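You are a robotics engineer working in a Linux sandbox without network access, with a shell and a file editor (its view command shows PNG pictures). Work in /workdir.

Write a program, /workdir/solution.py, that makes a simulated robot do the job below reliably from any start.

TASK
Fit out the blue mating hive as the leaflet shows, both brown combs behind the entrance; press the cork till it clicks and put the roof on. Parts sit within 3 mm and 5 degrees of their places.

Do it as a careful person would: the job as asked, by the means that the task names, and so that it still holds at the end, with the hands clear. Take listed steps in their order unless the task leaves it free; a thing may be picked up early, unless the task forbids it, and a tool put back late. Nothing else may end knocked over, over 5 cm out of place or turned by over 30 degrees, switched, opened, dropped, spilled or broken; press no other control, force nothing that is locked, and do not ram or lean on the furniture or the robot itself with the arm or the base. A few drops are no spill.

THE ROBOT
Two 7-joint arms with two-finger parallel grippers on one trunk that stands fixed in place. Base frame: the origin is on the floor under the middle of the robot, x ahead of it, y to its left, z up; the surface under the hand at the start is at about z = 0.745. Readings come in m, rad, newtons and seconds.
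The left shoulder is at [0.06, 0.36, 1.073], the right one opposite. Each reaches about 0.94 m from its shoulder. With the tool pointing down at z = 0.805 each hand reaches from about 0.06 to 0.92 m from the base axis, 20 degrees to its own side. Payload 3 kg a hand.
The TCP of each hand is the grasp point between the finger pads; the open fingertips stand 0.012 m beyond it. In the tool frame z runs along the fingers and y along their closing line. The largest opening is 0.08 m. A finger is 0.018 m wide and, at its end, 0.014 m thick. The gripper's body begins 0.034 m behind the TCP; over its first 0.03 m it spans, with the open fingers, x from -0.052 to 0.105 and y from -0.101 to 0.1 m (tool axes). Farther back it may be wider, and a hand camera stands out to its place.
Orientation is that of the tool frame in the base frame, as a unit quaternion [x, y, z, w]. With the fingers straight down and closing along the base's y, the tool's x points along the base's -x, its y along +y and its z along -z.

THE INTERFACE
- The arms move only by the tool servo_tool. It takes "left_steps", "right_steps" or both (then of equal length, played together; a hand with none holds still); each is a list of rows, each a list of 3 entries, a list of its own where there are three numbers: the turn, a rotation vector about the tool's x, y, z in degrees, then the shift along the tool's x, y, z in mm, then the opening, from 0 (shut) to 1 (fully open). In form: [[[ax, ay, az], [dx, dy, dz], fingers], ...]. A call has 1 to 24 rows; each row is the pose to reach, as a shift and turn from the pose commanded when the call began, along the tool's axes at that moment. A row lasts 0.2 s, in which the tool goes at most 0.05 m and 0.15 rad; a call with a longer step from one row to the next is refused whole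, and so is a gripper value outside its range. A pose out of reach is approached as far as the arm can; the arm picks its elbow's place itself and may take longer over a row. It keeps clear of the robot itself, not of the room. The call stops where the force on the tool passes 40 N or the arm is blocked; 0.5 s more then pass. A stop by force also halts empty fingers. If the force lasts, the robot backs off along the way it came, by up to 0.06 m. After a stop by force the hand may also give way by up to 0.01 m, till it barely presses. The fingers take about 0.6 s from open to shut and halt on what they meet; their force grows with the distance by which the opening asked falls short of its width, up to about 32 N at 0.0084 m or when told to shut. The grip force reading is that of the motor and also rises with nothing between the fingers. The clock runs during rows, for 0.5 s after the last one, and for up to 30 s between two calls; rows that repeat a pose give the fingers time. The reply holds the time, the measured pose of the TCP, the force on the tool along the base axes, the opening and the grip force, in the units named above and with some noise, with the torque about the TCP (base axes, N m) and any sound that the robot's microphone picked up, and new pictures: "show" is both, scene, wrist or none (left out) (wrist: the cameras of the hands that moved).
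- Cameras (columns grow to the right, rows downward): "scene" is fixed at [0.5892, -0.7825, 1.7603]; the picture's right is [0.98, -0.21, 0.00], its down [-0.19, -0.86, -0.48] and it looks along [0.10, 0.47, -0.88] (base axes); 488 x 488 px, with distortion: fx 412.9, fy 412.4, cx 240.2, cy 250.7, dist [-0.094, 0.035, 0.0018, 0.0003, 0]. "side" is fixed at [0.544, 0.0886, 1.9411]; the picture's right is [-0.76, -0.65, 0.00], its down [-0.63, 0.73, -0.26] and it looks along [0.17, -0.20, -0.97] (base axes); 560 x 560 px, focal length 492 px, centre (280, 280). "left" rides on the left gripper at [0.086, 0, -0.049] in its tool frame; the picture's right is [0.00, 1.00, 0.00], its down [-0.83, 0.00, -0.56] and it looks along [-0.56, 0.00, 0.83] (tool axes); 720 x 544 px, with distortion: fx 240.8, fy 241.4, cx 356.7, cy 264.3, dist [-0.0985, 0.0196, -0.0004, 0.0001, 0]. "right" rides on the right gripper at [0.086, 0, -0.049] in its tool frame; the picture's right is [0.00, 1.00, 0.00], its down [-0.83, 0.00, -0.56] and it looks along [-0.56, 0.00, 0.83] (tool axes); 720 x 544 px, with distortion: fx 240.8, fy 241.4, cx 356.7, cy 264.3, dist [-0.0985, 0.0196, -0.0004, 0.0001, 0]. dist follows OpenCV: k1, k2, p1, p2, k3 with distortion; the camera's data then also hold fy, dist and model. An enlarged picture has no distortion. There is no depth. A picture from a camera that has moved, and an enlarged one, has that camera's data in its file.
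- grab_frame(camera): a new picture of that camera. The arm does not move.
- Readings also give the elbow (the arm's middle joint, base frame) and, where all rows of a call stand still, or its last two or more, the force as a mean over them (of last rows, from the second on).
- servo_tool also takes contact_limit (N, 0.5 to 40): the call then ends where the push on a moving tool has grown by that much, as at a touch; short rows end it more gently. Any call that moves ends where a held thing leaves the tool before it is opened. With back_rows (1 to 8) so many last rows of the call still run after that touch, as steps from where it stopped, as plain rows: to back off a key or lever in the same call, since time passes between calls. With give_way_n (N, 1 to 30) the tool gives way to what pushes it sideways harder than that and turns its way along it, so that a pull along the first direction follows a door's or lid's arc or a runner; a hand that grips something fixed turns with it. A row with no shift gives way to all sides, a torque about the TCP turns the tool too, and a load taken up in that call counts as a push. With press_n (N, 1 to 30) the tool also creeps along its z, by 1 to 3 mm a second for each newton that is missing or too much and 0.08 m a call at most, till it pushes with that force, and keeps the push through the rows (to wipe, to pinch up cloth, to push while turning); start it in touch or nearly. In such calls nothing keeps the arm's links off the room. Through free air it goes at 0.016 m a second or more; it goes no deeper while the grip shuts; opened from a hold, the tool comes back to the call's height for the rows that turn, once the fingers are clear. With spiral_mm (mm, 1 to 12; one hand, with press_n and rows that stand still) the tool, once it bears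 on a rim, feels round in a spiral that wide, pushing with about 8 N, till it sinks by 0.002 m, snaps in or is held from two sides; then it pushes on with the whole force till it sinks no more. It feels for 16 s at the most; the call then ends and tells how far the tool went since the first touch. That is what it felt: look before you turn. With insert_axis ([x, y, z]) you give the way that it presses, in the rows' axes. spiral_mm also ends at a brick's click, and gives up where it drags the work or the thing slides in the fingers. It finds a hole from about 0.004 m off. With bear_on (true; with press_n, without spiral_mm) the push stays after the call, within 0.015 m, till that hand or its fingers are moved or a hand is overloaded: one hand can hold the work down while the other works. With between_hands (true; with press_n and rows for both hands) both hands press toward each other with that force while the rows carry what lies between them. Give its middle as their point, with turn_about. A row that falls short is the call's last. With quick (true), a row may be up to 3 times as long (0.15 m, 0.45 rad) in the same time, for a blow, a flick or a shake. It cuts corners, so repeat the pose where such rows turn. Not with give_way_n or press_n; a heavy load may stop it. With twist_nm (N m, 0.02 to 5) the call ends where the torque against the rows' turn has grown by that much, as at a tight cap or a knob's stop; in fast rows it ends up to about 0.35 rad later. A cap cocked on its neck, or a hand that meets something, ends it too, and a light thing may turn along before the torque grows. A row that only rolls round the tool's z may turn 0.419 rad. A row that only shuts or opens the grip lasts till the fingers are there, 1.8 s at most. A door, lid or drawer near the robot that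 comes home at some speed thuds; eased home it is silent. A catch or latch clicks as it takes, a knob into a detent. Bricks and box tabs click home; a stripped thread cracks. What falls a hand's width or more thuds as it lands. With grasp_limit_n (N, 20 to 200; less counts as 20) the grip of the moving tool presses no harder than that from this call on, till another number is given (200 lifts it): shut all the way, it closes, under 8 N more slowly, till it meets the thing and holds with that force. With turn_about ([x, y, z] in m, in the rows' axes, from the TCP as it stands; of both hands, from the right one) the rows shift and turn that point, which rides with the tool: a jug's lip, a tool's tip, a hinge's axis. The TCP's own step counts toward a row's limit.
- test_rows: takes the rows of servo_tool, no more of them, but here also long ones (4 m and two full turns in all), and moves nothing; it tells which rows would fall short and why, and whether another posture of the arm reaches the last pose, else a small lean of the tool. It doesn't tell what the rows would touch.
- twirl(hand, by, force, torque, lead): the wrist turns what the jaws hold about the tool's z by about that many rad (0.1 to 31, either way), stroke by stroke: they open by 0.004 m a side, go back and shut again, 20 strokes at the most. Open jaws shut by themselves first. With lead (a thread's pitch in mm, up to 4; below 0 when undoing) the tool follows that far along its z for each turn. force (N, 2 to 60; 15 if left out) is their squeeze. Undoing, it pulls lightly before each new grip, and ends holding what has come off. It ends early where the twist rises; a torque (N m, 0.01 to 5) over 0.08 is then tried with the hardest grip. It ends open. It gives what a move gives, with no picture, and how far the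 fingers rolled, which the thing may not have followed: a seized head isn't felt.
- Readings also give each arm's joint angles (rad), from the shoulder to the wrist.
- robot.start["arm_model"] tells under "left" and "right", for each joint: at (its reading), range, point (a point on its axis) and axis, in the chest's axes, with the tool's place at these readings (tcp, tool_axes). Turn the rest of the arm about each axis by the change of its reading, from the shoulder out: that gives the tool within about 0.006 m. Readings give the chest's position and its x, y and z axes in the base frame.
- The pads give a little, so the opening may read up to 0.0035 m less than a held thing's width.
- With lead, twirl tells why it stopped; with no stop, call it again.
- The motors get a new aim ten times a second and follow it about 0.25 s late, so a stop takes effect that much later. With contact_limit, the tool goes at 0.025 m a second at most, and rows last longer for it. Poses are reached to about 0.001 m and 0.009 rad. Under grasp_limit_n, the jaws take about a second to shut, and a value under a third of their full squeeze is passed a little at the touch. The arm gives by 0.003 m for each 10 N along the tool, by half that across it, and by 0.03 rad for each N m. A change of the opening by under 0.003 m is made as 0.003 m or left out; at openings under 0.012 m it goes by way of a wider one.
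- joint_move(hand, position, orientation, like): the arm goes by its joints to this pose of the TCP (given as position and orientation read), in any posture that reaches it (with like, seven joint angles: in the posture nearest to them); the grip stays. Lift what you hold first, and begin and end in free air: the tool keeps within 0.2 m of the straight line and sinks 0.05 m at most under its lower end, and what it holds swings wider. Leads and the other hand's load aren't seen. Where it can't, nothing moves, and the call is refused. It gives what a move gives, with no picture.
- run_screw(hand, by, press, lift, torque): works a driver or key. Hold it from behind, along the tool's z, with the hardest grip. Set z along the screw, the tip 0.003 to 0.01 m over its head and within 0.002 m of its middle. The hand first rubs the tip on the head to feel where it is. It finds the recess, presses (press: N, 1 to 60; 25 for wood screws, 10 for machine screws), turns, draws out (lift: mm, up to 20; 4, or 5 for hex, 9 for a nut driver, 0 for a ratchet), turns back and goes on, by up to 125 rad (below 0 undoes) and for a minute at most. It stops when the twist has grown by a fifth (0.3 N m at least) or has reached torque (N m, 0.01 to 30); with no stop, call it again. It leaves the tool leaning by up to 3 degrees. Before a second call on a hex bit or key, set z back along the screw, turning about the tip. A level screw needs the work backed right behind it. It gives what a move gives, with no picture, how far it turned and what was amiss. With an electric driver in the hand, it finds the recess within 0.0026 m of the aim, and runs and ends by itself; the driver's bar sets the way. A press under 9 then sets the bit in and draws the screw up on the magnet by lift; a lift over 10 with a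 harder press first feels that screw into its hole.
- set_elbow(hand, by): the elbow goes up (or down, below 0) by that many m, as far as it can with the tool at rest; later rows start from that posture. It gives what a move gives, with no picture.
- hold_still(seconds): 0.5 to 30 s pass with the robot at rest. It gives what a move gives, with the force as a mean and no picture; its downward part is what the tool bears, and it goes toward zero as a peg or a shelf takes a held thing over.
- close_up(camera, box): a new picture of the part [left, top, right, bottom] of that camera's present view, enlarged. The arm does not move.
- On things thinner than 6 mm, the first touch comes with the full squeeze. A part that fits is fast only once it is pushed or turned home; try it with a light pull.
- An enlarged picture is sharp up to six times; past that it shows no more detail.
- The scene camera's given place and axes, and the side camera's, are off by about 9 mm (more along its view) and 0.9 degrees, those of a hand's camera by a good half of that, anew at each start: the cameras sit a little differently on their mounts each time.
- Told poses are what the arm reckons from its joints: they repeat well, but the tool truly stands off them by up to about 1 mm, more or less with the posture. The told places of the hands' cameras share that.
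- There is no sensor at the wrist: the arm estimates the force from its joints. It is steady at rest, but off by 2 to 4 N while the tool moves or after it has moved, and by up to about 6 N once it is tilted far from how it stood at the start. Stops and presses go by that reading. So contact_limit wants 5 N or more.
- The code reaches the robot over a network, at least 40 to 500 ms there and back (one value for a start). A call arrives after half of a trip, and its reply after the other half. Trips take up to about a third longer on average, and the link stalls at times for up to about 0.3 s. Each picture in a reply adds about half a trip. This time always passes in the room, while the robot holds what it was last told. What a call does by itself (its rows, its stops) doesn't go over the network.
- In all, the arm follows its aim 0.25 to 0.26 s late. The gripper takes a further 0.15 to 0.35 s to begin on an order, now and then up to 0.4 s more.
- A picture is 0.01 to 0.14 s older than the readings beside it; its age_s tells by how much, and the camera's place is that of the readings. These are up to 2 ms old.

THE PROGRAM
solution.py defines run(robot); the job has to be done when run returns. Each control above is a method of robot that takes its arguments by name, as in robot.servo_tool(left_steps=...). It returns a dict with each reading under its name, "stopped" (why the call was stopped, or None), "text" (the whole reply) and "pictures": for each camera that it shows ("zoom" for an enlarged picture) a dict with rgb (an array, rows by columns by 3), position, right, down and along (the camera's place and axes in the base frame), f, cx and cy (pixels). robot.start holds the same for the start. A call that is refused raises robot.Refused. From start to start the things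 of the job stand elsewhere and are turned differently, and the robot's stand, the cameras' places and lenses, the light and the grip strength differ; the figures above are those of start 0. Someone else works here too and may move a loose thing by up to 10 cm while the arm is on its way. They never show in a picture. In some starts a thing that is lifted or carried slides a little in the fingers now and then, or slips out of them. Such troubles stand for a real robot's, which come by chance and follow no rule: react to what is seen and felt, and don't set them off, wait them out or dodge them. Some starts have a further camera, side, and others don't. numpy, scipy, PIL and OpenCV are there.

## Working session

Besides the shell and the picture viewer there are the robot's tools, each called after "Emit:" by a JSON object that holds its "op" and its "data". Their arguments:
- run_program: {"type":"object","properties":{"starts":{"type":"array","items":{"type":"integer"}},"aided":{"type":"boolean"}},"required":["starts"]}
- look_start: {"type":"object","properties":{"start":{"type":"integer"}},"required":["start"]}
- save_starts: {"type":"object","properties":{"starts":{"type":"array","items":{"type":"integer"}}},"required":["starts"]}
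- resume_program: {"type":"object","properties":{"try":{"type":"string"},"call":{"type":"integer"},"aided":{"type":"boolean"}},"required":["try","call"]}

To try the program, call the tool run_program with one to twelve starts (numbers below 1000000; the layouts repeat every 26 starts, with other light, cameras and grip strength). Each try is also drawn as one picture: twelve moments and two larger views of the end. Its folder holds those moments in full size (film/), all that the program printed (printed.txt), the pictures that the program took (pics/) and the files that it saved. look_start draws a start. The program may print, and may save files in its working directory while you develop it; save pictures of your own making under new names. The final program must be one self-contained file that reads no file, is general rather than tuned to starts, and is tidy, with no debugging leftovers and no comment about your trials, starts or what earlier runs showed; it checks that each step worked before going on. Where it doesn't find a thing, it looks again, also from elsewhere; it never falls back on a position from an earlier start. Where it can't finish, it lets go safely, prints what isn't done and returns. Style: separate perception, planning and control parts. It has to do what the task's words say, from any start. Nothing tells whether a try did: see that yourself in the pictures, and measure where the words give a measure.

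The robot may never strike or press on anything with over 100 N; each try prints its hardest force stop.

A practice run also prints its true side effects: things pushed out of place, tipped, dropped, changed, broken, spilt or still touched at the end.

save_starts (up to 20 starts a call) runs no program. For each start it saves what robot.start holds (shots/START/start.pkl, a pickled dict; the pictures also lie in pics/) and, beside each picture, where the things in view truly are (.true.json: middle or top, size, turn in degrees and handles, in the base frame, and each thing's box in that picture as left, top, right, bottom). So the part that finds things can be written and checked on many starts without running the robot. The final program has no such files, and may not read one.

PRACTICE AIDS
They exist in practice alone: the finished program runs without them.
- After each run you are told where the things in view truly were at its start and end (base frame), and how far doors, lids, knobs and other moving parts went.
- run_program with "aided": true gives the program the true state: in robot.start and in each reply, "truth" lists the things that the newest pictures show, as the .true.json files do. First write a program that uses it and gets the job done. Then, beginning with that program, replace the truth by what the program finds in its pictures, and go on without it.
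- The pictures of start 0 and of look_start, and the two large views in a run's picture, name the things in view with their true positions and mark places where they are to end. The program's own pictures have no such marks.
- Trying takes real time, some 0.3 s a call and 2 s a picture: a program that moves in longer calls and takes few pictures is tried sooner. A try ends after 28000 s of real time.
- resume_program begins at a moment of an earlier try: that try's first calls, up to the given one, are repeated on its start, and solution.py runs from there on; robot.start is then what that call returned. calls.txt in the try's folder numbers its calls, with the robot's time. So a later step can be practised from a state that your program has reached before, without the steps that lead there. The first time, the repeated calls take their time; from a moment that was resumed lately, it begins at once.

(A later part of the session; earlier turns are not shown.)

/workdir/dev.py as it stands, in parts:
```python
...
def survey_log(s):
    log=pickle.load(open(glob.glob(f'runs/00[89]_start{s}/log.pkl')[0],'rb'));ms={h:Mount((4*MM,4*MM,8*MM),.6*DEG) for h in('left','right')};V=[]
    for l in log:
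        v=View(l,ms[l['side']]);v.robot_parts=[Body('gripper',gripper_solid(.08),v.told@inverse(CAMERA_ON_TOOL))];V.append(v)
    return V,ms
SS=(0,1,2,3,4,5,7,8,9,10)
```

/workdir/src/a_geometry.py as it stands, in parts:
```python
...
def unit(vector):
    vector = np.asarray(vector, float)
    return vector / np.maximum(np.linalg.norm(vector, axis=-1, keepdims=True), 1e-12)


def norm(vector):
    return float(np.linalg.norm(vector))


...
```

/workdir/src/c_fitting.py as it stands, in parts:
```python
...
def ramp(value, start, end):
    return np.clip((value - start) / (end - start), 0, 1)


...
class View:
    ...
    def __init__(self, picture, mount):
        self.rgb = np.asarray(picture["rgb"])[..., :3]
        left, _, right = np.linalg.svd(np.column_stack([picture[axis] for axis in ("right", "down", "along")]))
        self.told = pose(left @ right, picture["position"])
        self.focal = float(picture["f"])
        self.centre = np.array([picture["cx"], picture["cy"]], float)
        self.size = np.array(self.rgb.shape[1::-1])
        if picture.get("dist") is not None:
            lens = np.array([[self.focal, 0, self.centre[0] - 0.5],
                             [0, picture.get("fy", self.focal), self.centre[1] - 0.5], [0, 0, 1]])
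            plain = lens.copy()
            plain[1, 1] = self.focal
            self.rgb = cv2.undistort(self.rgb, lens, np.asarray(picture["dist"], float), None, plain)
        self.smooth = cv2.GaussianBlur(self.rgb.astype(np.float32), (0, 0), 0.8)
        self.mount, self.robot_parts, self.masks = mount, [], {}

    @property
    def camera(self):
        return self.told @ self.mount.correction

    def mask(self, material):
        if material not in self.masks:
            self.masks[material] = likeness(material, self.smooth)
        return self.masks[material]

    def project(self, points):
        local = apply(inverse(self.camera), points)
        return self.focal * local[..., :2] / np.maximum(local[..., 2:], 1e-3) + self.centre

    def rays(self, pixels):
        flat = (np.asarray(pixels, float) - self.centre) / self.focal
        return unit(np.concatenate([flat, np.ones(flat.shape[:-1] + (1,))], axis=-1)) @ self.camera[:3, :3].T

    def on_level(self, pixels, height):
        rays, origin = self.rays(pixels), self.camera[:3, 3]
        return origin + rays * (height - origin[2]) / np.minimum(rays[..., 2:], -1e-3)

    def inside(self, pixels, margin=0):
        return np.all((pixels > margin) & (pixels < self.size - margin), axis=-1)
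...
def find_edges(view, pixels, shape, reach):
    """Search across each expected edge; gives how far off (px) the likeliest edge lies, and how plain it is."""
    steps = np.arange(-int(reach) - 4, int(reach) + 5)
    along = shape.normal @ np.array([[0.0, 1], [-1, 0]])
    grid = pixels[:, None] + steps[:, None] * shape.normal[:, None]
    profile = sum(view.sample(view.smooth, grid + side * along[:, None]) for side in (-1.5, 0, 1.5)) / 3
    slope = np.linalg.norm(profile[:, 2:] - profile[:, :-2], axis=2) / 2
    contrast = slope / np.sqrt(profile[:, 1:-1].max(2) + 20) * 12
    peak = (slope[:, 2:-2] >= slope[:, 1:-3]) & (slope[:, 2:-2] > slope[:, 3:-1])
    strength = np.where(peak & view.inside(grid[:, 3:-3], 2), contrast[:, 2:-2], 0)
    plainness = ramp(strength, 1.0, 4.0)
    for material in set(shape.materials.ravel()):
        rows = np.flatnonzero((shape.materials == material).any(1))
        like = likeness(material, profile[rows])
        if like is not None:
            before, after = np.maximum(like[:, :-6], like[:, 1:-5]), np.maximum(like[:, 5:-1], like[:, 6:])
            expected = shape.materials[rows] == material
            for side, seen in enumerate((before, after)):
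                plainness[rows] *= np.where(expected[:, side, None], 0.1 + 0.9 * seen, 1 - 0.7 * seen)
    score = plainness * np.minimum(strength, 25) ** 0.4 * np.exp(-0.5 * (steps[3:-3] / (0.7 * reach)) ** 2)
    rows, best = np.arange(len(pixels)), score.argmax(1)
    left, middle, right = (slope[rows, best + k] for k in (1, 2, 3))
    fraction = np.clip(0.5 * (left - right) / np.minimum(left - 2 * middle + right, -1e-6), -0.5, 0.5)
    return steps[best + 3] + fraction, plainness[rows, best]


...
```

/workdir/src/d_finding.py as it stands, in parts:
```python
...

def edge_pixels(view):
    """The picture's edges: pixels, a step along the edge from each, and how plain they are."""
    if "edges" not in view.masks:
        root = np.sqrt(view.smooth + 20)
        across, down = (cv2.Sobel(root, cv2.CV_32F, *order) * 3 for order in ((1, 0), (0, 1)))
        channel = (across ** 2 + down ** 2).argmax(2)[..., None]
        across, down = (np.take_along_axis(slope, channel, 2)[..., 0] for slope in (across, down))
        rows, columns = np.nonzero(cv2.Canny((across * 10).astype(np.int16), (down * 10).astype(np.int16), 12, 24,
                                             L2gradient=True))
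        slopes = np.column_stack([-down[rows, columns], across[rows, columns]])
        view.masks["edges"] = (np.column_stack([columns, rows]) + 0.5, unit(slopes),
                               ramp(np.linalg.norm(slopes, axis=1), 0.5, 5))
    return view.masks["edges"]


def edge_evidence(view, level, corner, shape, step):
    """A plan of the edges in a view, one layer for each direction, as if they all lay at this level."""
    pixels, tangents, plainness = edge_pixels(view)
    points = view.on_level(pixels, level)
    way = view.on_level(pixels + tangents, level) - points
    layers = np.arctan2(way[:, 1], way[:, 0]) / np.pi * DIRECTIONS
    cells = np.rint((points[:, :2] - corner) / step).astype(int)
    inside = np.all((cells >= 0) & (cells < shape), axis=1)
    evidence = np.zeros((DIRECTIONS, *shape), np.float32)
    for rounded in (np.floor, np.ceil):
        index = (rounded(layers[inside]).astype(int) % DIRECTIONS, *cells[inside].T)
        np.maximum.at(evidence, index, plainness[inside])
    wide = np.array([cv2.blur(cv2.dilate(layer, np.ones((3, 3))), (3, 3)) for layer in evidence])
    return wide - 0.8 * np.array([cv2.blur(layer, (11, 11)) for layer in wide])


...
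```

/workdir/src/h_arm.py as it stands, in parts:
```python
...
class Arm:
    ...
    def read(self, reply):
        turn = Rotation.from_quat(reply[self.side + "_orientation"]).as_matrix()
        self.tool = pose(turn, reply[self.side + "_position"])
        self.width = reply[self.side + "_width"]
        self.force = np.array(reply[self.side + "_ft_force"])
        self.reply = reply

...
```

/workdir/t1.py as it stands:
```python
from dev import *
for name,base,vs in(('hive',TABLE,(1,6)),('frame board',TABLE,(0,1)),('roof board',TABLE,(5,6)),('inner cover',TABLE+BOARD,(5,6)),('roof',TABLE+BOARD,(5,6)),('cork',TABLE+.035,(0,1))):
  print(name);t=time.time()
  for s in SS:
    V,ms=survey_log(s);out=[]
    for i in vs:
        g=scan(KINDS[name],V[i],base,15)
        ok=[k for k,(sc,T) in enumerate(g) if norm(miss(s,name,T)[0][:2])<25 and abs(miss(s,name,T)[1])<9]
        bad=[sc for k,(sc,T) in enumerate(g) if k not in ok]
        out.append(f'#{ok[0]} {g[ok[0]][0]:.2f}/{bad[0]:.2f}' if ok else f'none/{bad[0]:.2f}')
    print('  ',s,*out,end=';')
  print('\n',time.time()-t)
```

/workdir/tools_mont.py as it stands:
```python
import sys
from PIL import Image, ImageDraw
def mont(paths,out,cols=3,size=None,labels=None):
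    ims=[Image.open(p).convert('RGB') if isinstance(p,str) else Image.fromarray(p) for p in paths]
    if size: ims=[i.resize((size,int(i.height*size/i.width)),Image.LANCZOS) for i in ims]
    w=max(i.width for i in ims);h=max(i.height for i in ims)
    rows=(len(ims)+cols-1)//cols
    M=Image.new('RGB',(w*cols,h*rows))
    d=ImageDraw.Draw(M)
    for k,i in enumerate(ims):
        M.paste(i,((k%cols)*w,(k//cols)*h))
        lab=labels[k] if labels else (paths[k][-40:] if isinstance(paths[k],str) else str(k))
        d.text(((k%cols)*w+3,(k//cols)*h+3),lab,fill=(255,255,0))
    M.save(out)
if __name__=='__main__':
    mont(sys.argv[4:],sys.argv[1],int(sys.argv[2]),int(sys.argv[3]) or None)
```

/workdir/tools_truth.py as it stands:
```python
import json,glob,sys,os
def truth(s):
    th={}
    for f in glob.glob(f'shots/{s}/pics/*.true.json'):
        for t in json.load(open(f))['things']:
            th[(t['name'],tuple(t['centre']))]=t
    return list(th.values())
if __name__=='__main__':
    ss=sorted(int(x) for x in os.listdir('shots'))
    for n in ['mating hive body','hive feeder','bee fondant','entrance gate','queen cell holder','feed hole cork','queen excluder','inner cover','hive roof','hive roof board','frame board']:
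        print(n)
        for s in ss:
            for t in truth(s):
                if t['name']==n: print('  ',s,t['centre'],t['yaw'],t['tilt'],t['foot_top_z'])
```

View /workdir/v/m.png

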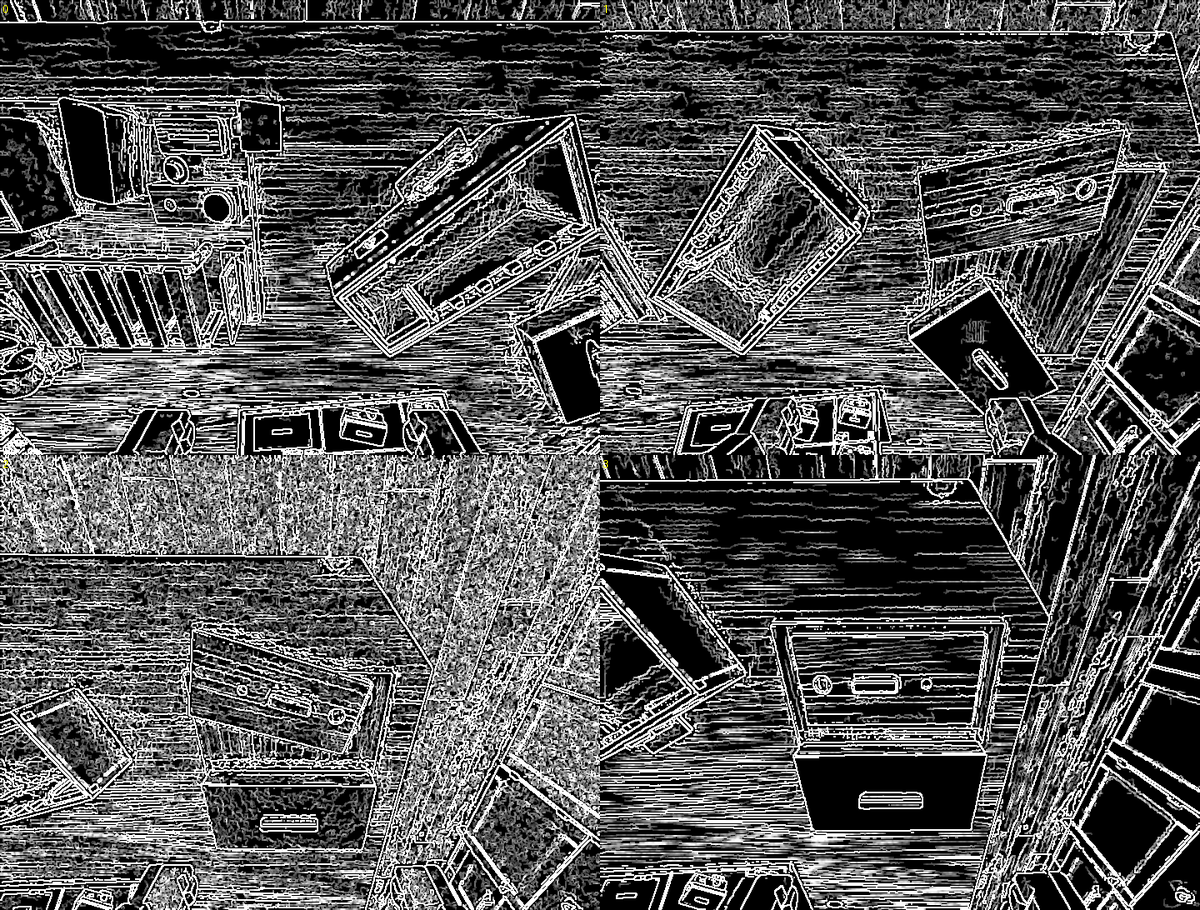

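```bash
cd /workdir && python3 - <<'E'
s=open('src/c_fitting.py').read()
s=s.replace('''        self.mount, self.robot_parts, self.masks = mount, [], {}
''','''        self.mount, self.robot_parts, self.masks = mount, [], {}

    @functools.cached_property
    def slopes(self):
        """The brightness slopes (to the right, downward) in each pixel's most telling colour, evened for noise."""
        root = np.sqrt(self.smooth + 20)
        both = np.stack([cv2.Sobel(root, cv2.CV_32F, *order) * 3 for order in ((1, 0), (0, 1))], axis=-1)
        return np.take_along_axis(both, (both ** 2).sum(3).argmax(2)[..., None, None], 2)[:, :, 0]

    @functools.cached_property
    def grain(self):
        """The slope that noise and wood grain alone make in this picture."""
        return float(np.percentile(np.linalg.norm(self.slopes[::3, ::3], axis=2), 35))

    @functools.cached_property
    def edges(self):
        """The pixels that lie on edges, a step along the edge from each, and how plain they are."""
        whole = (self.slopes * 10).astype(np.int16)
        least = 15 + 15 * self.grain
        rows, columns = np.nonzero(cv2.Canny(whole[..., 0].copy(), whole[..., 1].copy(), least, least, L2gradient=True))
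        slopes = self.slopes[rows, columns]
        plainness = ramp(np.linalg.norm(slopes, axis=1), 1.5 + 1.5 * self.grain, 10 + 3 * self.grain)
        return np.column_stack([columns, rows]) + 0.5, unit(slopes[:, ::-1] * (-1, 1)), plainness
''')
s=s.replace("plainness = ramp(strength, 1.0, 4.0)","plainness = ramp(strength, 0.5 + 1.2 * view.grain, 3 + 2.5 * view.grain)")
open('src/c_fitting.py','w').write(s)
s=open('src/d_finding.py').read()
s=s.replace(s[s.index("def edge_pixels"):s.index("def edge_evidence")],"").replace("edge_pixels(view)","view.edges")
open('src/d_finding.py','w').write(s)
E
python3 t1.py; python3 - <<'E'
from dev import *
for s in SS:
    V,ms=survey_log(s);print(s,[round(V[i].grain,1) for i in(0,3,5,8)],end=' ')
E
```

```text
hive
   0 #7 0.28/0.35 #0 0.46/0.41;   1 #0 0.44/0.42 #0 0.32/0.29;   2 #0 0.45/0.42 #0 0.35/0.29;   3 #0 0.45/0.41 #0 0.41/0.36;   4 #0 0.42/0.40 #1 0.24/0.26;   5 #0 0.43/0.39 #0 0.44/0.43;   7 #0 0.45/0.41 #0 0.40/0.37;   8 #0 0.46/0.43 #0 0.43/0.40;   9 #0 0.50/0.43 #0 0.48/0.44;   10 #0 0.44/0.42 #0 0.45/0.40;
 9.417102813720703
frame board
   0 #0 0.32/0.25 #0 0.30/0.23;   1 #0 0.36/0.26 #0 0.32/0.26;   2 #0 0.39/0.29 #0 0.36/0.27;   3 #0 0.39/0.32 #0 0.36/0.28;   4 #0 0.37/0.29 #0 0.32/0.25;   5 #0 0.39/0.25 #0 0.36/0.27;   7 #0 0.35/0.27 #0 0.31/0.26;   8 #0 0.34/0.27 #0 0.39/0.26;   9 #0 0.36/0.27 #0 0.36/0.28;   10 #0 0.33/0.26 #0 0.36/0.26;
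 12.893042802810669
roof board
   0 #14 0.28/0.40 #9 0.30/0.45;   1 #0 0.41/0.29 #0 0.42/0.32;   2 #7 0.29/0.31 #6 0.28/0.33;   3 none/0.28 #3 0.26/0.31;   4 #3 0.31/0.37 #5 0.30/0.35;   5 #1 0.39/0.41 #0 0.39/0.38;   7 #1 0.31/0.33 #1 0.31/0.32;   8 #6 0.28/0.42 #7 0.30/0.46;   9 #7 0.30/0.38 #11 0.29/0.35;   10 #2 0.30/0.33 none/0.32;
 6.392825603485107
inner cover
   0 #0 0.53/0.41 #0 0.52/0.43;   1 #0 0.53/0.44 #0 0.63/0.53;   2 #0 0.60/0.52 #0 0.60/0.49;   3 #0 0.57/0.49 #0 0.54/0.46;   4 #0 0.58/0.46 #0 0.59/0.47;   5 #0 0.61/0.52 #0 0.54/0.45;   7 #0 0.42/0.36 #0 0.56/0.47;   8 #0 0.59/0.48 #0 0.59/0.47;   9 #0 0.62/0.50 #0 0.61/0.49;   10 #0 0.54/0.44 #0 0.54/0.45;
 8.068592309951782
roof
   0 #0 0.57/0.40 #0 0.63/0.37;   1 #0 0.54/0.35 #0 0.41/0.36;   2 #0 0.37/0.32 #0 0.42/0.33;   3 #0 0.38/0.28 #9 0.24/0.39;   4 #0 0.32/0.28 #0 0.33/0.30;   5 #0 0.56/0.34 #0 0.50/0.38;   7 #0 0.39/0.32 #1 0.37/0.38;   8 #0 0.40/0.32 #0 0.58/0.38;   9 #0 0.54/0.33 #0 0.62/0.40;   10 #0 0.37/0.29 #1 0.31/0.35;
 4.667762279510498
cork
   0 #1 0.35/0.54 #1 0.43/0.61;   1 #0 0.51/0.36 #0 0.39/0.31;   2 #0 0.47/0.46 #0 0.52/0.44;   3 #1 0.49/0.56 #1 0.46/0.56;   4 #0 0.46/0.36 #0 0.46/0.44;   5 #0 0.51/0.39 #0 0.45/0.43;   7 #0 0.37/0.30 #0 0.41/0.28;   8 #0 0.49/0.33 #0 0.47/0.33;   9 #0 0.47/0.45 #0 0.46/0.38;   10 #1 0.43/0.44 #1 0.36/0.44;
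 1.9934372901916504
0 [2.0, 1.7, 1.2, 1.4] 1 [1.7, 1.5, 1.9, 1.9] 2 [1.7, 1.4, 1.3, 1.3] 3 [1.7, 1.2, 1.5, 1.4] 4 [1.9, 1.9, 1.2, 1.2] 5 [1.6, 1.2, 1.3, 1.1] 7 [1.6, 1.3, 1.2, 1.1] 8 [1.6, 1.1, 2.0, 1.8] 9 [1.6, 1.4, 1.8, 1.8] 10 [1.9, 1.5, 2.0, 1.8] 
```

```bash
cd /workdir && ls -la . src && wc -l src/*.py && cat src/a_geometry.py src/b_models.py
```

```text
.:
total 148
drwxr-xr-x  8 agent agent  4096 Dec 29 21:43 .
drwxr-xr-x 22 root  root   4096 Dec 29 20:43 ..
-rw-r--r--  1 agent agent  2167 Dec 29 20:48 base.py
-rw-r--r--  1 agent agent   349 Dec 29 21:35 build.py
-rw-r--r--  1 agent agent  6067 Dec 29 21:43 dev.py
-rw-r--r--  1 agent agent   737 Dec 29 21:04 f2.py
-rw-r--r--  1 agent agent  1462 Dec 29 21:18 f3.py
-rw-r--r--  1 agent agent  1821 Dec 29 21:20 f4.py
-rw-r--r--  1 agent agent   528 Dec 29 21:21 f5.py
-rw-r--r--  1 agent agent  1661 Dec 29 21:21 f6.py
-rw-r--r--  1 agent agent   956 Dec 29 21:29 f7.py
-rw-r--r--  1 agent agent  1888 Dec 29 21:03 f_hive.py
drwxr-xr-x  2 agent agent  4096 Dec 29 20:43 pics
drwxr-xr-x 21 agent agent  4096 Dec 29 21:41 runs
drwxr-xr-x 15 agent agent  4096 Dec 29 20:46 shots
-rw-r--r--  1 agent agent 47787 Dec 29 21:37 solution.py
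drwxr-xr-x  2 agent agent  4096 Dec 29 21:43 src
drwxr-xr-x  3 agent agent  4096 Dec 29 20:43 start0
-rw-r--r--  1 agent agent   656 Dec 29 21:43 t1.py
-rw-r--r--  1 agent agent  1185 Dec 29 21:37 t_survey.py
-rw-r--r--  1 agent agent  2761 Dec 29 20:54 tools_ba.py
-rw-r--r--  1 agent agent   793 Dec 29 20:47 tools_mont.py
-rw-r--r--  1 agent agent   925 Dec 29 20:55 tools_rect.py
-rw-r--r--  1 agent agent   658 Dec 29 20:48 tools_truth.py
drwxr-xr-x  2 agent agent  4096 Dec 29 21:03 v

src:
total 72
drwxr-xr-x 2 agent agent  4096 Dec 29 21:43 .
drwxr-xr-x 8 agent agent  4096 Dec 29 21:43 ..
-rw-r--r-- 1 agent agent  8414 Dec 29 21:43 a_geometry.py
-rw-r--r-- 1 agent agent 11112 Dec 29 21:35 b_models.py
-rw-r--r-- 1 agent agent 14350 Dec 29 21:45 c_fitting.py
-rw-r--r-- 1 agent agent  3711 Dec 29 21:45 d_finding.py
-rw-r--r-- 1 agent agent  5586 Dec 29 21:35 f_kinematics.py
-rw-r--r-- 1 agent agent  4003 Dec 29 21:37 g1_room.py
-rw-r--r-- 1 agent agent  4425 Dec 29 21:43 h_arm.py
  225 src/a_geometry.py
  221 src/b_models.py
  267 src/c_fitting.py
   62 src/d_finding.py
  109 src/f_kinematics.py
   78 src/g1_room.py
   94 src/h_arm.py
 1056 total
import functools
import itertools
from dataclasses import dataclass, field

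import cv2
import numpy as np
from scipy import ndimage
from scipy.spatial import ConvexHull
from scipy.spatial.transform import Rotation

# ======================================================================================
# Geometry: rigid poses (4 x 4, metres) and solids made of convex pieces
# ======================================================================================

MM = 0.001
DEG = np.pi / 180
EX, EY, EZ = np.eye(3)


def pose(rotation=None, position=(0, 0, 0)):
    result = np.eye(4)
    if rotation is not None:
        result[:3, :3] = rotation
    result[:3, 3] = position
    return result


def shift(x=0.0, y=0.0, z=0.0):
    return pose(None, (x, y, z))


def rot(axis, angle=1.0):
    return Rotation.from_rotvec(np.asarray(axis, float) * angle).as_matrix()


def rotvec(rotation):
    return Rotation.from_matrix(rotation[:3, :3]).as_rotvec()


def inverse(frame):
    return pose(frame[:3, :3].T, -frame[:3, :3].T @ frame[:3, 3])


def apply(frame, points):
    return np.asarray(points) @ frame[:3, :3].T + frame[:3, 3]


def apply_all(frames, points):
    return points @ frames[:, :3, :3].transpose(0, 2, 1) + frames[:, None, :3, 3]


def moved(frame, offset):
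    return pose(frame[:3, :3], frame[:3, 3] + offset)


def unit(vector):
    vector = np.asarray(vector, float)
    return vector / np.maximum(np.linalg.norm(vector, axis=-1, keepdims=True), 1e-12)


def norm(vector):
    return float(np.linalg.norm(vector))


def angle_between(first, second):
    """The angle of the turn that takes one pose's axes into the other's."""
    return float(np.arccos(np.clip((np.sum(first[:3, :3] * second[:3, :3]) - 1) / 2, -1, 1)))


def distance(first, second):
    return norm(first[:3, 3] - second[:3, 3])


def tilt_of(frame):
    return float(np.arccos(np.clip(frame[2, 2], -1, 1)))


def yaw_of(frame):
    return float(np.arctan2(frame[1, 0] - frame[0, 1], frame[0, 0] + frame[1, 1]))


def upright(x, y, z, yaw):
    return pose(rot(EZ, yaw), (x, y, z))


def align(first, second):
    """The smallest rotation that takes one direction into another."""
    first, second = unit(first), unit(second)
    axis = np.cross(first, second)
    if norm(axis) < 1e-9:
        if first @ second > 0:
            return np.eye(3)
        axis = np.cross(first, EX if abs(first[0]) < 0.9 else EY)
    return rot(unit(axis), np.arccos(np.clip(first @ second, -1, 1)))


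def between(first, second, share):
    turn = rotvec(first[:3, :3].T @ second[:3, :3])
    return pose(first[:3, :3] @ rot(turn, share), first[:3, 3] + share * (second[:3, 3] - first[:3, 3]))


class Piece:
    """A convex solid: the hull of points given in millimetres."""

    def __init__(self, points, material):
        self.points = np.asarray(points, float) * MM
        self.material = material
        hull = ConvexHull(self.points)
        planes, face_of = [], []
        for equation in hull.equations:
            same = [k for k, plane in enumerate(planes) if np.abs(plane - equation).max() < 1e-6]
            face_of.append(same[0] if same else len(planes))
            if not same:
                planes.append(equation)
        self.normals, self.offsets = np.array(planes)[:, :3], -np.array(planes)[:, 3]
        edges = [(*np.delete(corners, k), face_of[facet], face_of[other])
                 for facet, corners in enumerate(hull.simplices)
                 for k, other in enumerate(hull.neighbors[facet]) if face_of[facet] < face_of[other]]
        self.edges, self.triangles = np.array(edges), hull.simplices
        self.centre = (self.points.min(0) + self.points.max(0)) / 2
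        self.radius = np.linalg.norm(self.points - self.centre, axis=1).max()


class Solid:
    """A union of convex pieces."""

    def __init__(self, pieces):
        self.pieces = list(pieces)
        self.points = np.vstack([piece.points for piece in self.pieces])
        self.low, self.high = self.points.min(0), self.points.max(0)
        self.centre = (self.low + self.high) / 2
        self.radius = np.linalg.norm(self.points - self.centre, axis=1).max()
        first = np.cumsum([0] + [len(piece.points) for piece in self.pieces])
        self.edge_ends = np.vstack([piece.edges[:, :2] + at for piece, at in zip(self.pieces, first)])
        self.edge_normals = np.vstack([piece.normals[piece.edges[:, 2:]] for piece in self.pieces])
        self.piece_centres = np.array([piece.centre for piece in self.pieces])
        self.piece_radii = np.array([piece.radius for piece in self.pieces])

    @functools.lru_cache(maxsize=None)
    def skin(self, spacing):
        """Points all over the surface."""
        points = []
        for piece in self.pieces:
            for corners in piece.points[piece.triangles]:
                count = int(np.linalg.norm(corners - np.roll(corners, 1, 0), axis=1).max() / spacing * 1.5) + 1
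                first, second = np.triu_indices(count + 1)
                points.append(np.column_stack([first, second - first, count - second]) @ corners / count)
        points = np.vstack(points)
        outermost = np.argsort(-np.linalg.norm(points - self.centre, axis=1))
        cells = np.round(points[outermost] / spacing)
        return points[outermost[np.unique(cells, axis=0, return_index=True)[1]]]

    def gaps(self, points, reach):
        """How far each point (in the solid's frame) stands off it, up to reach."""
        flat = points.reshape(-1, 3)
        result = np.full(len(flat), reach)
        near = np.flatnonzero(np.all((flat > self.low - reach) & (flat < self.high + reach), axis=1))
        for piece in self.pieces if len(near) else ():
            result[near] = np.minimum(result[near], (flat[near] @ piece.normals.T - piece.offsets).max(1))
        return result.reshape(points.shape[:-1])


@dataclass(eq=False)
class Body:
    """A solid at a pose."""
    name: str
    solid: Solid
    pose: np.ndarray

    @property
    def middle(self):
        return apply(self.pose, self.solid.centre)

    @property
    def corners(self):
        return apply(self.pose, self.solid.points)

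    def at(self, new_pose):
        return Body(self.name, self.solid, new_pose)


def cast(origin, directions, bodies):
    """First hits of unit rays: their length, the normal and material there, and the body's index."""
    count = len(directions)
    length, normal = np.full(count, np.inf), np.zeros((count, 3))
    material, owner = np.full(count, "", object), np.full(count, -1)
    for index, body in enumerate(bodies):
        turn = body.pose[:3, :3]
        start, ways = (origin - body.pose[:3, 3]) @ turn, directions @ turn
        offsets = body.solid.piece_centres - start
        passing = (offsets ** 2).sum(1) - (ways @ offsets.T) ** 2 < body.solid.piece_radii ** 2
        for k in np.flatnonzero(passing.any(0)):
            piece, rays = body.solid.pieces[k], np.flatnonzero(passing[:, k])
            slope = ways[rays] @ piece.normals.T
            slope[np.abs(slope) < 1e-12] = 1e-12
            crossing = (piece.offsets - piece.normals @ start) / slope
            entries = np.where(slope < 0, crossing, -np.inf)
            face, entry = entries.argmax(1), entries.max(1)
            hit = (entry < np.where(slope > 0, crossing, np.inf).min(1)) & (entry > 0) & (entry < length[rays])
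            rays = rays[hit]
            length[rays], normal[rays] = entry[hit], piece.normals[face[hit]] @ turn.T
            material[rays], owner[rays] = piece.material, index
    return length, normal, material, owner


def box(xs, ys, zs, material):
    return Piece(list(itertools.product(xs, ys, zs)), material)


def bevelled(xs, ys, zs, bevel, material):
    """A box with all its edges cut off."""
    spans = [sorted(span) for span in (xs, ys, zs)]
    inner = [(low + bevel, high - bevel) for low, high in spans]
    return Piece([point for axis in range(3)
                  for point in itertools.product(*[(spans if k == axis else inner)[k] for k in range(3)])], material)


def prism(profile_xz, ys, material):
    return Piece([(x, y, z) for x, z in profile_xz for y in ys], material)


def turned(profile_rz, material, centre=(0, 0), sides=24):
    angles = np.arange(sides) * 2 * np.pi / sides
    return Piece([(centre[0] + r * np.cos(a), centre[1] + r * np.sin(a), z)
                  for r, z in profile_rz for a in angles], material)
# ======================================================================================
# Models: the things of the job and the gripper (millimetres, origin at the bottom's middle)
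# ======================================================================================

TABLE = 0.745
BOARD = 12 * MM
ROUND = 24          # turns about its axis that stand for a round thing's

# material: hue, hue spread, saturation from which it begins to count and from which it counts fully
COLOURS = {
    "blue": (205, 28, (0.10, 0.22)),
    "red": (2, 11, (0.55, 0.72)),
    "purple": (275, 28, (0.35, 0.55)),
    "green": (130, 35, (0.30, 0.45)),
    "yellow": (50, 10, (0.55, 0.70)),
    "orange": (29, 11, (0.72, 0.85)),
}

SLOTS_X = (-95, -63, -31, 1, 33)
EXCLUDER_X, FEEDER_X, ENTRANCE_X = 52, 85, -47
RACK_X, RACK_Y = (-63, -20, 23, 66, 109), 65


def hive_solid():
    pieces = [box((-119, 119), (-59.7, 59.7), (0, 8), "blue"),
              box((ENTRANCE_X - 40, ENTRANCE_X + 40), (-85, -59.7), (1.5, 7.7), "blue")]
    gaps = [(x - 9.7, x + 9.7) for x in SLOTS_X] + [(EXCLUDER_X - 2.7, EXCLUDER_X + 2.7)]
    ends = [-111.5, *itertools.chain(*gaps), 111.5]
    for side in (-1, 1):
        pieces += [box((-119, 119), (side * 48, side * 59.7), (0, 81.7), "blue"),
                   box((-119, 119), (side * 55, side * 59.7), (0, 100), "blue"),
                   box((side * 111.5, side * 119), (-59.7, 59.7), (0, 94.5), "blue"),
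                   box((side * 114.4, side * 119), (-59.7, 59.7), (0, 100), "blue"),
                   box((ENTRANCE_X + side * 21, ENTRANCE_X + side * 25.8), (-68, -59.7), (7.7, 39.2), "steel"),
                   box((ENTRANCE_X + side * 15, ENTRANCE_X + side * 21), (-68, -64.7), (7.7, 39.2), "steel")]
        pieces += [box((EXCLUDER_X + way * 2.7, EXCLUDER_X + way * 6.3), (side * 42, side * 48), (8, 85.2), "wood")
                   for way in (-1, 1)]
        for start, end in zip(ends[::2], ends[1::2]):
            tops = (start + 2 * (start > ends[0]), end - 2 * (end < ends[-1]))
            profile = [*itertools.product((start, end), (81.7, 90.4)), *((x, 94.5) for x in tops)]
            pieces.append(prism(profile, (side * 48, side * 55), "wood"))
    return Solid(pieces)


def feeder_solid():
    pieces = [box((-25, 25), (-46.5, 46.5), (0, 2), "orange")]
    for side in (-1, 1):
        pieces += [box((side * 23, side * 25), (-46.5, 46.5), (0, 84), "orange"),
                   box((-25, 25), (side * 44.5, side * 46.5), (0, 84), "orange")]
    return Solid(pieces)


def frame_solid(colour, comb_half):
    pieces = [box((-9, 9), (-53.5, 53.5), (66, 78), colour), box((-6, 6), (-44, 44), (0, 4), colour),
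              box((-comb_half, comb_half), (-39.5, 39.5), (4, 66), colour)]
    return Solid(pieces + [box((-6, 6), (side * 39.5, side * 44), (0, 66), colour) for side in (-1, 1)])


def cover_solid():
    holes = [turned([(radius, 5), (radius, 6.02)], "hole", (x, 0)) for x, radius in ((ENTRANCE_X, 6.1), (FEEDER_X, 11))]
    return Solid([box((-113, 113), (-53.5, 53.5), (0, 6), "amber"),
                  bevelled((-10, 45), (-7, 7), (5.9, 20), 2, "handle"), *holes])


def frame_board_solid():
    pieces = [box((-140, 140), (-135, 135), (0, 12), "wood"),
              box((-116, -50), (-122.5, -92.5), (12, 27), "wood"),
              box((-132, -34), (-64.5, -25.5), (12, 46), "wood"),
              box((-130, -102), (RACK_Y - 55, RACK_Y + 55), (12, 35), "wood")]
    for side in (-1, 1):
        rail = (RACK_Y + side * 48, RACK_Y + side * 58)
        pieces += [box((-84, 131), rail, (74, 86), "wood"),
                   box((-84, 131), (RACK_Y + side * 55, RACK_Y + side * 58), (86, 90), "wood"),
                   box((-84, -74), rail, (12, 74), "wood"), box((121, 131), rail, (12, 74), "wood")]
    return Solid(pieces)


@functools.lru_cache(maxsize=None)
def finger_solid(opening_mm):
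    pieces = []
    for side in (-1, 1):
        def across(*ys):
            return [side * (opening_mm / 2 + y) for y in ys]
        pieces += [prism([(x * half, z) for half, z in ((9.3, -7.5), (9.3, 9), (6.5, 11.8)) for x in (-1, 1)],
                         across(0, 15.3), "robot"),
                   Piece([(x * half, y, z) for half, ys, z in ((9.5, (1, 16), -7), (11, (12, 27), -23))
                          for x in (-1, 1) for y in across(*ys)], "robot"),
                   box((-11, 11), across(10, 27), (-36, -23), "robot")]
    return Solid(pieces)


PALM = Solid([
    Piece([(x * half, y, z) for half, z in ((21, -34), (31, -65), (31, -112)) for x in (-1, 1) for y in (-102, 102)],
          "robot"),
    box((-53, -20), (-14, 14), (-84, -46), "robot"),
    Piece([(x, y, z) for x, z in ((76, -51), (112, -51), (112, -85), (30, -105), (30, -85)) for y in (-15, 15)],
          "lens"),
    box((-25, 25), (-105, 95), (-160, -112), "robot"),
    turned([(48, -112), (55, -260)], "robot", sides=12)])


def gripper_solid(opening):
    pieces = [piece for piece in PALM.pieces if piece.material == "robot"]
    return Solid([*finger_solid(round(opening / MM)).pieces, *pieces])


@dataclass
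class Site:
    """A place where the pads can hold a thing: its middle, the closing line, the width and a cost."""
    point: tuple
    closing: np.ndarray
    width: float
    cost: float = 0.0


def all_round(height, width, cost=0.0):
    return [Site((0, 0, height), rot(EZ, angle) @ EX, width, cost) for angle in np.arange(0, np.pi, 2 * np.pi / ROUND)]


@dataclass(eq=False)
class Kind:
    solid: Solid
    colour: str = None      # by which it is found; without one, by the edges of its level faces
    spins: int = 1          # equal turns about z that leave it as it was
    sites: list = ()
    rests: tuple = (EZ,)    # its own directions that may point up when it is set down
    entry: float = 0.0      # how far above its seat it meets the narrowest place
    drop: float = 0.0       # how far it may slide into its seat by itself
    lid: bool = False       # hides its seat from the camera


def frame_kind(colour, comb_half):
    sites = [Site((0, 0, 72), EX, 18)] + [
        site for side in (-1, 1) for site in (Site((0, side * 25, 72), EX, 18, 1), Site((0, side * 54, 72), EZ, 12, 2),
                                              Site((0, side * 25, 2), EX, 2 * max(comb_half, 6), 3))]
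    return Kind(frame_solid(colour, comb_half), colour, 2, sites, (), 18 * MM, 20 * MM)


BROWN_COMB, YELLOW_FRAME = frame_kind("brown", 8.5), frame_kind("yellow", 1)

KINDS = {
    "hive": Kind(hive_solid(), "blue", sites=[
        Site((x, side * 53.85, 91), EY, 11.7, abs(x) / 30) for x in (-15, 17) for side in (-1, 1)] + [
        Site((0, side * 57.35, 103), EY, 4.7, 2) for side in (-1, 1)]),
    "frame board": Kind(frame_board_solid(), "wood"),
    "roof board": Kind(Solid([box((-135, 135), (-145, 145), (0, 12), "wood")]), spins=2),
    "feeder": Kind(feeder_solid(), "orange", 2, [
        site for side in (-1, 1) for site in (Site((side * 24, 0, 78), EX, 2), Site((0, side * 45.5, 78), EY, 2, 1))] + [
        Site((0, y, z), EX, 50, 1) for y in (-30, 0, 30) for z in (15, 72)], entry=86.5 * MM, drop=4 * MM),
    "fondant": Kind(Solid([bevelled((-18, 18), (-39, 39), (0, 66), 2.5, "white")]), "white", 2, [
        Site((0, 0, 58), EX, 36), Site((0, 0, 8), EX, 36, 1)] + [
        site for side in (-1, 1) for site in (Site((0, side * 29, 48), EX, 36, 1), Site((side * 9, 0, 33), EZ, 66, 1))],
        (EZ, EY, -EY), 82 * MM, 45 * MM),
    "excluder": Kind(Solid([box((-2, 2), (-47, 47), (0, 84), "green")]), "green", 2, [Site((0, 0, 78), EX, 4)] + [
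        Site((0, side * 40, z), EX, 4, 2) for side in (-1, 1) for z in (8, 42, 76)] + [Site((0, 0, 6), EX, 4, 2)],
        (), 77.2 * MM, 16 * MM),
    "brown comb 1": BROWN_COMB, "brown comb 2": BROWN_COMB,
    "yellow frame 1": YELLOW_FRAME, "yellow frame 2": YELLOW_FRAME, "yellow frame 3": YELLOW_FRAME,
    "gate": Kind(Solid([box((-20, 20), (-2, 2), (0, 52), "red"), bevelled((-8, 8), (-19, -1.9), (36, 52), 2, "red")]),
                 "red", 1, [Site((0, -12.5, 45), EX, 16), Site((0, 0, 8), EY, 4, 1)] + [
                     Site((0, 0, z), EX, 40, 0.5) for z in (12, 22, 42)] + [
                     site for side in (-1, 1) for site in (Site((side * 13, 0, 18), EY, 4, 1),
                                                           Site((side * 13, 0, 26), EZ, 52, 1.5))],
                 (-EY,), 31.2 * MM, 16 * MM),
    "inner cover": Kind(cover_solid(), None, 1, [Site((1, 0, 13), EY, 14), Site((18, 0, 13), EY, 14, 1)],
                        entry=5.5 * MM, drop=2 * MM, lid=True),
    "cell holder": Kind(Solid([turned([(2, 0), (4.3, 5), (5, 12), (5, 22)], "wax"), turned([(5, 22), (5, 30)], "cup"),
                               turned([(11.8, 30), (11.8, 33)], "purple"),
                               turned([(6.7, 33), (6.7, 46), (5.7, 47)], "purple")]), "purple", ROUND,
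                        all_round(41, 13.4) + all_round(31.5, 23.6, 3), (), 30 * MM, 10 * MM),
    "cork": Kind(Solid([turned([(8.7, 0), (10.2, 5), (10.2, 11)], "cork"),
                        turned([(14.9, 11), (14.9, 24.5), (13.4, 26)], "cork")]), None, ROUND,
                 all_round(20, 29.8) + all_round(4, 20.4, 2), (EZ,), 11 * MM, 0),
    "roof": Kind(Solid([box((-127.2, 127.2), (-68, 68), (0, 43), "grey"), box((-128, 128), (-69, 69), (43, 44), "tin"),
                        bevelled((-45, 45), (-8, 8), (43.9, 63), 3, "handle")]), None, 2,
                 [Site((0, 0, 54), EY, 16)] + [Site((side * 18, 0, 54), EY, 16, 1.5) for side in (-1, 1)],
                 entry=22 * MM, drop=2 * MM, lid=True),
}


def at_mm(x, y, z):
    return shift(x * MM, y * MM, z * MM)


# The leaflet's steps: the part, what it goes into, and its place there.
LEAFLET = [
    ("feeder", "hive", at_mm(FEEDER_X, 0, 8)),
    ("fondant", "feeder", at_mm(0, 0, 2)),
    ("excluder", "hive", at_mm(EXCLUDER_X, 0, 8)),
    ("brown comb 1", "hive", at_mm(SLOTS_X[1], 0, 16)),
    ("brown comb 2", "hive", at_mm(SLOTS_X[2], 0, 16)),
    ("yellow frame 1", "hive", at_mm(SLOTS_X[0], 0, 16)),
    ("yellow frame 2", "hive", at_mm(SLOTS_X[3], 0, 16)),
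    ("yellow frame 3", "hive", at_mm(SLOTS_X[4], 0, 16)),
    ("gate", "hive", at_mm(ENTRANCE_X, -62.2, 8)),
    ("inner cover", "hive", at_mm(0, 0, 94.5)),
    ("cell holder", "inner cover", at_mm(ENTRANCE_X, 0, -24)),
    ("cork", "inner cover", at_mm(FEEDER_X, 0, -5)),
    ("roof", "hive", at_mm(0, 0, 80)),
]

# The stands on the frame board, where the parts are looked for first.
RACK = [at_mm(x, RACK_Y, 20) for x in RACK_X]
STANDS = {
    KINDS["excluder"]: [at_mm(-116, RACK_Y, 12)],
    BROWN_COMB: RACK,
    YELLOW_FRAME: RACK,
    KINDS["gate"]: [at_mm(-83, -107, 12) @ pose(rot(EZ, turn) @ rot(EX, 3 * DEG)) for turn in (0, np.pi)],
    KINDS["cell holder"]: [at_mm(-55, -45, 16)],
    KINDS["cork"]: [at_mm(-111, -45, 35)],
}


def body_of(name, at):
    return Body(name, KINDS[name].solid, at)


def spins_of(name, at):
    """All poses in which the thing looks and works as it does at this one."""
    count = KINDS[name].spins
    return [at @ pose(rot(EZ, 2 * np.pi * k / count)) for k in range(count)]
```

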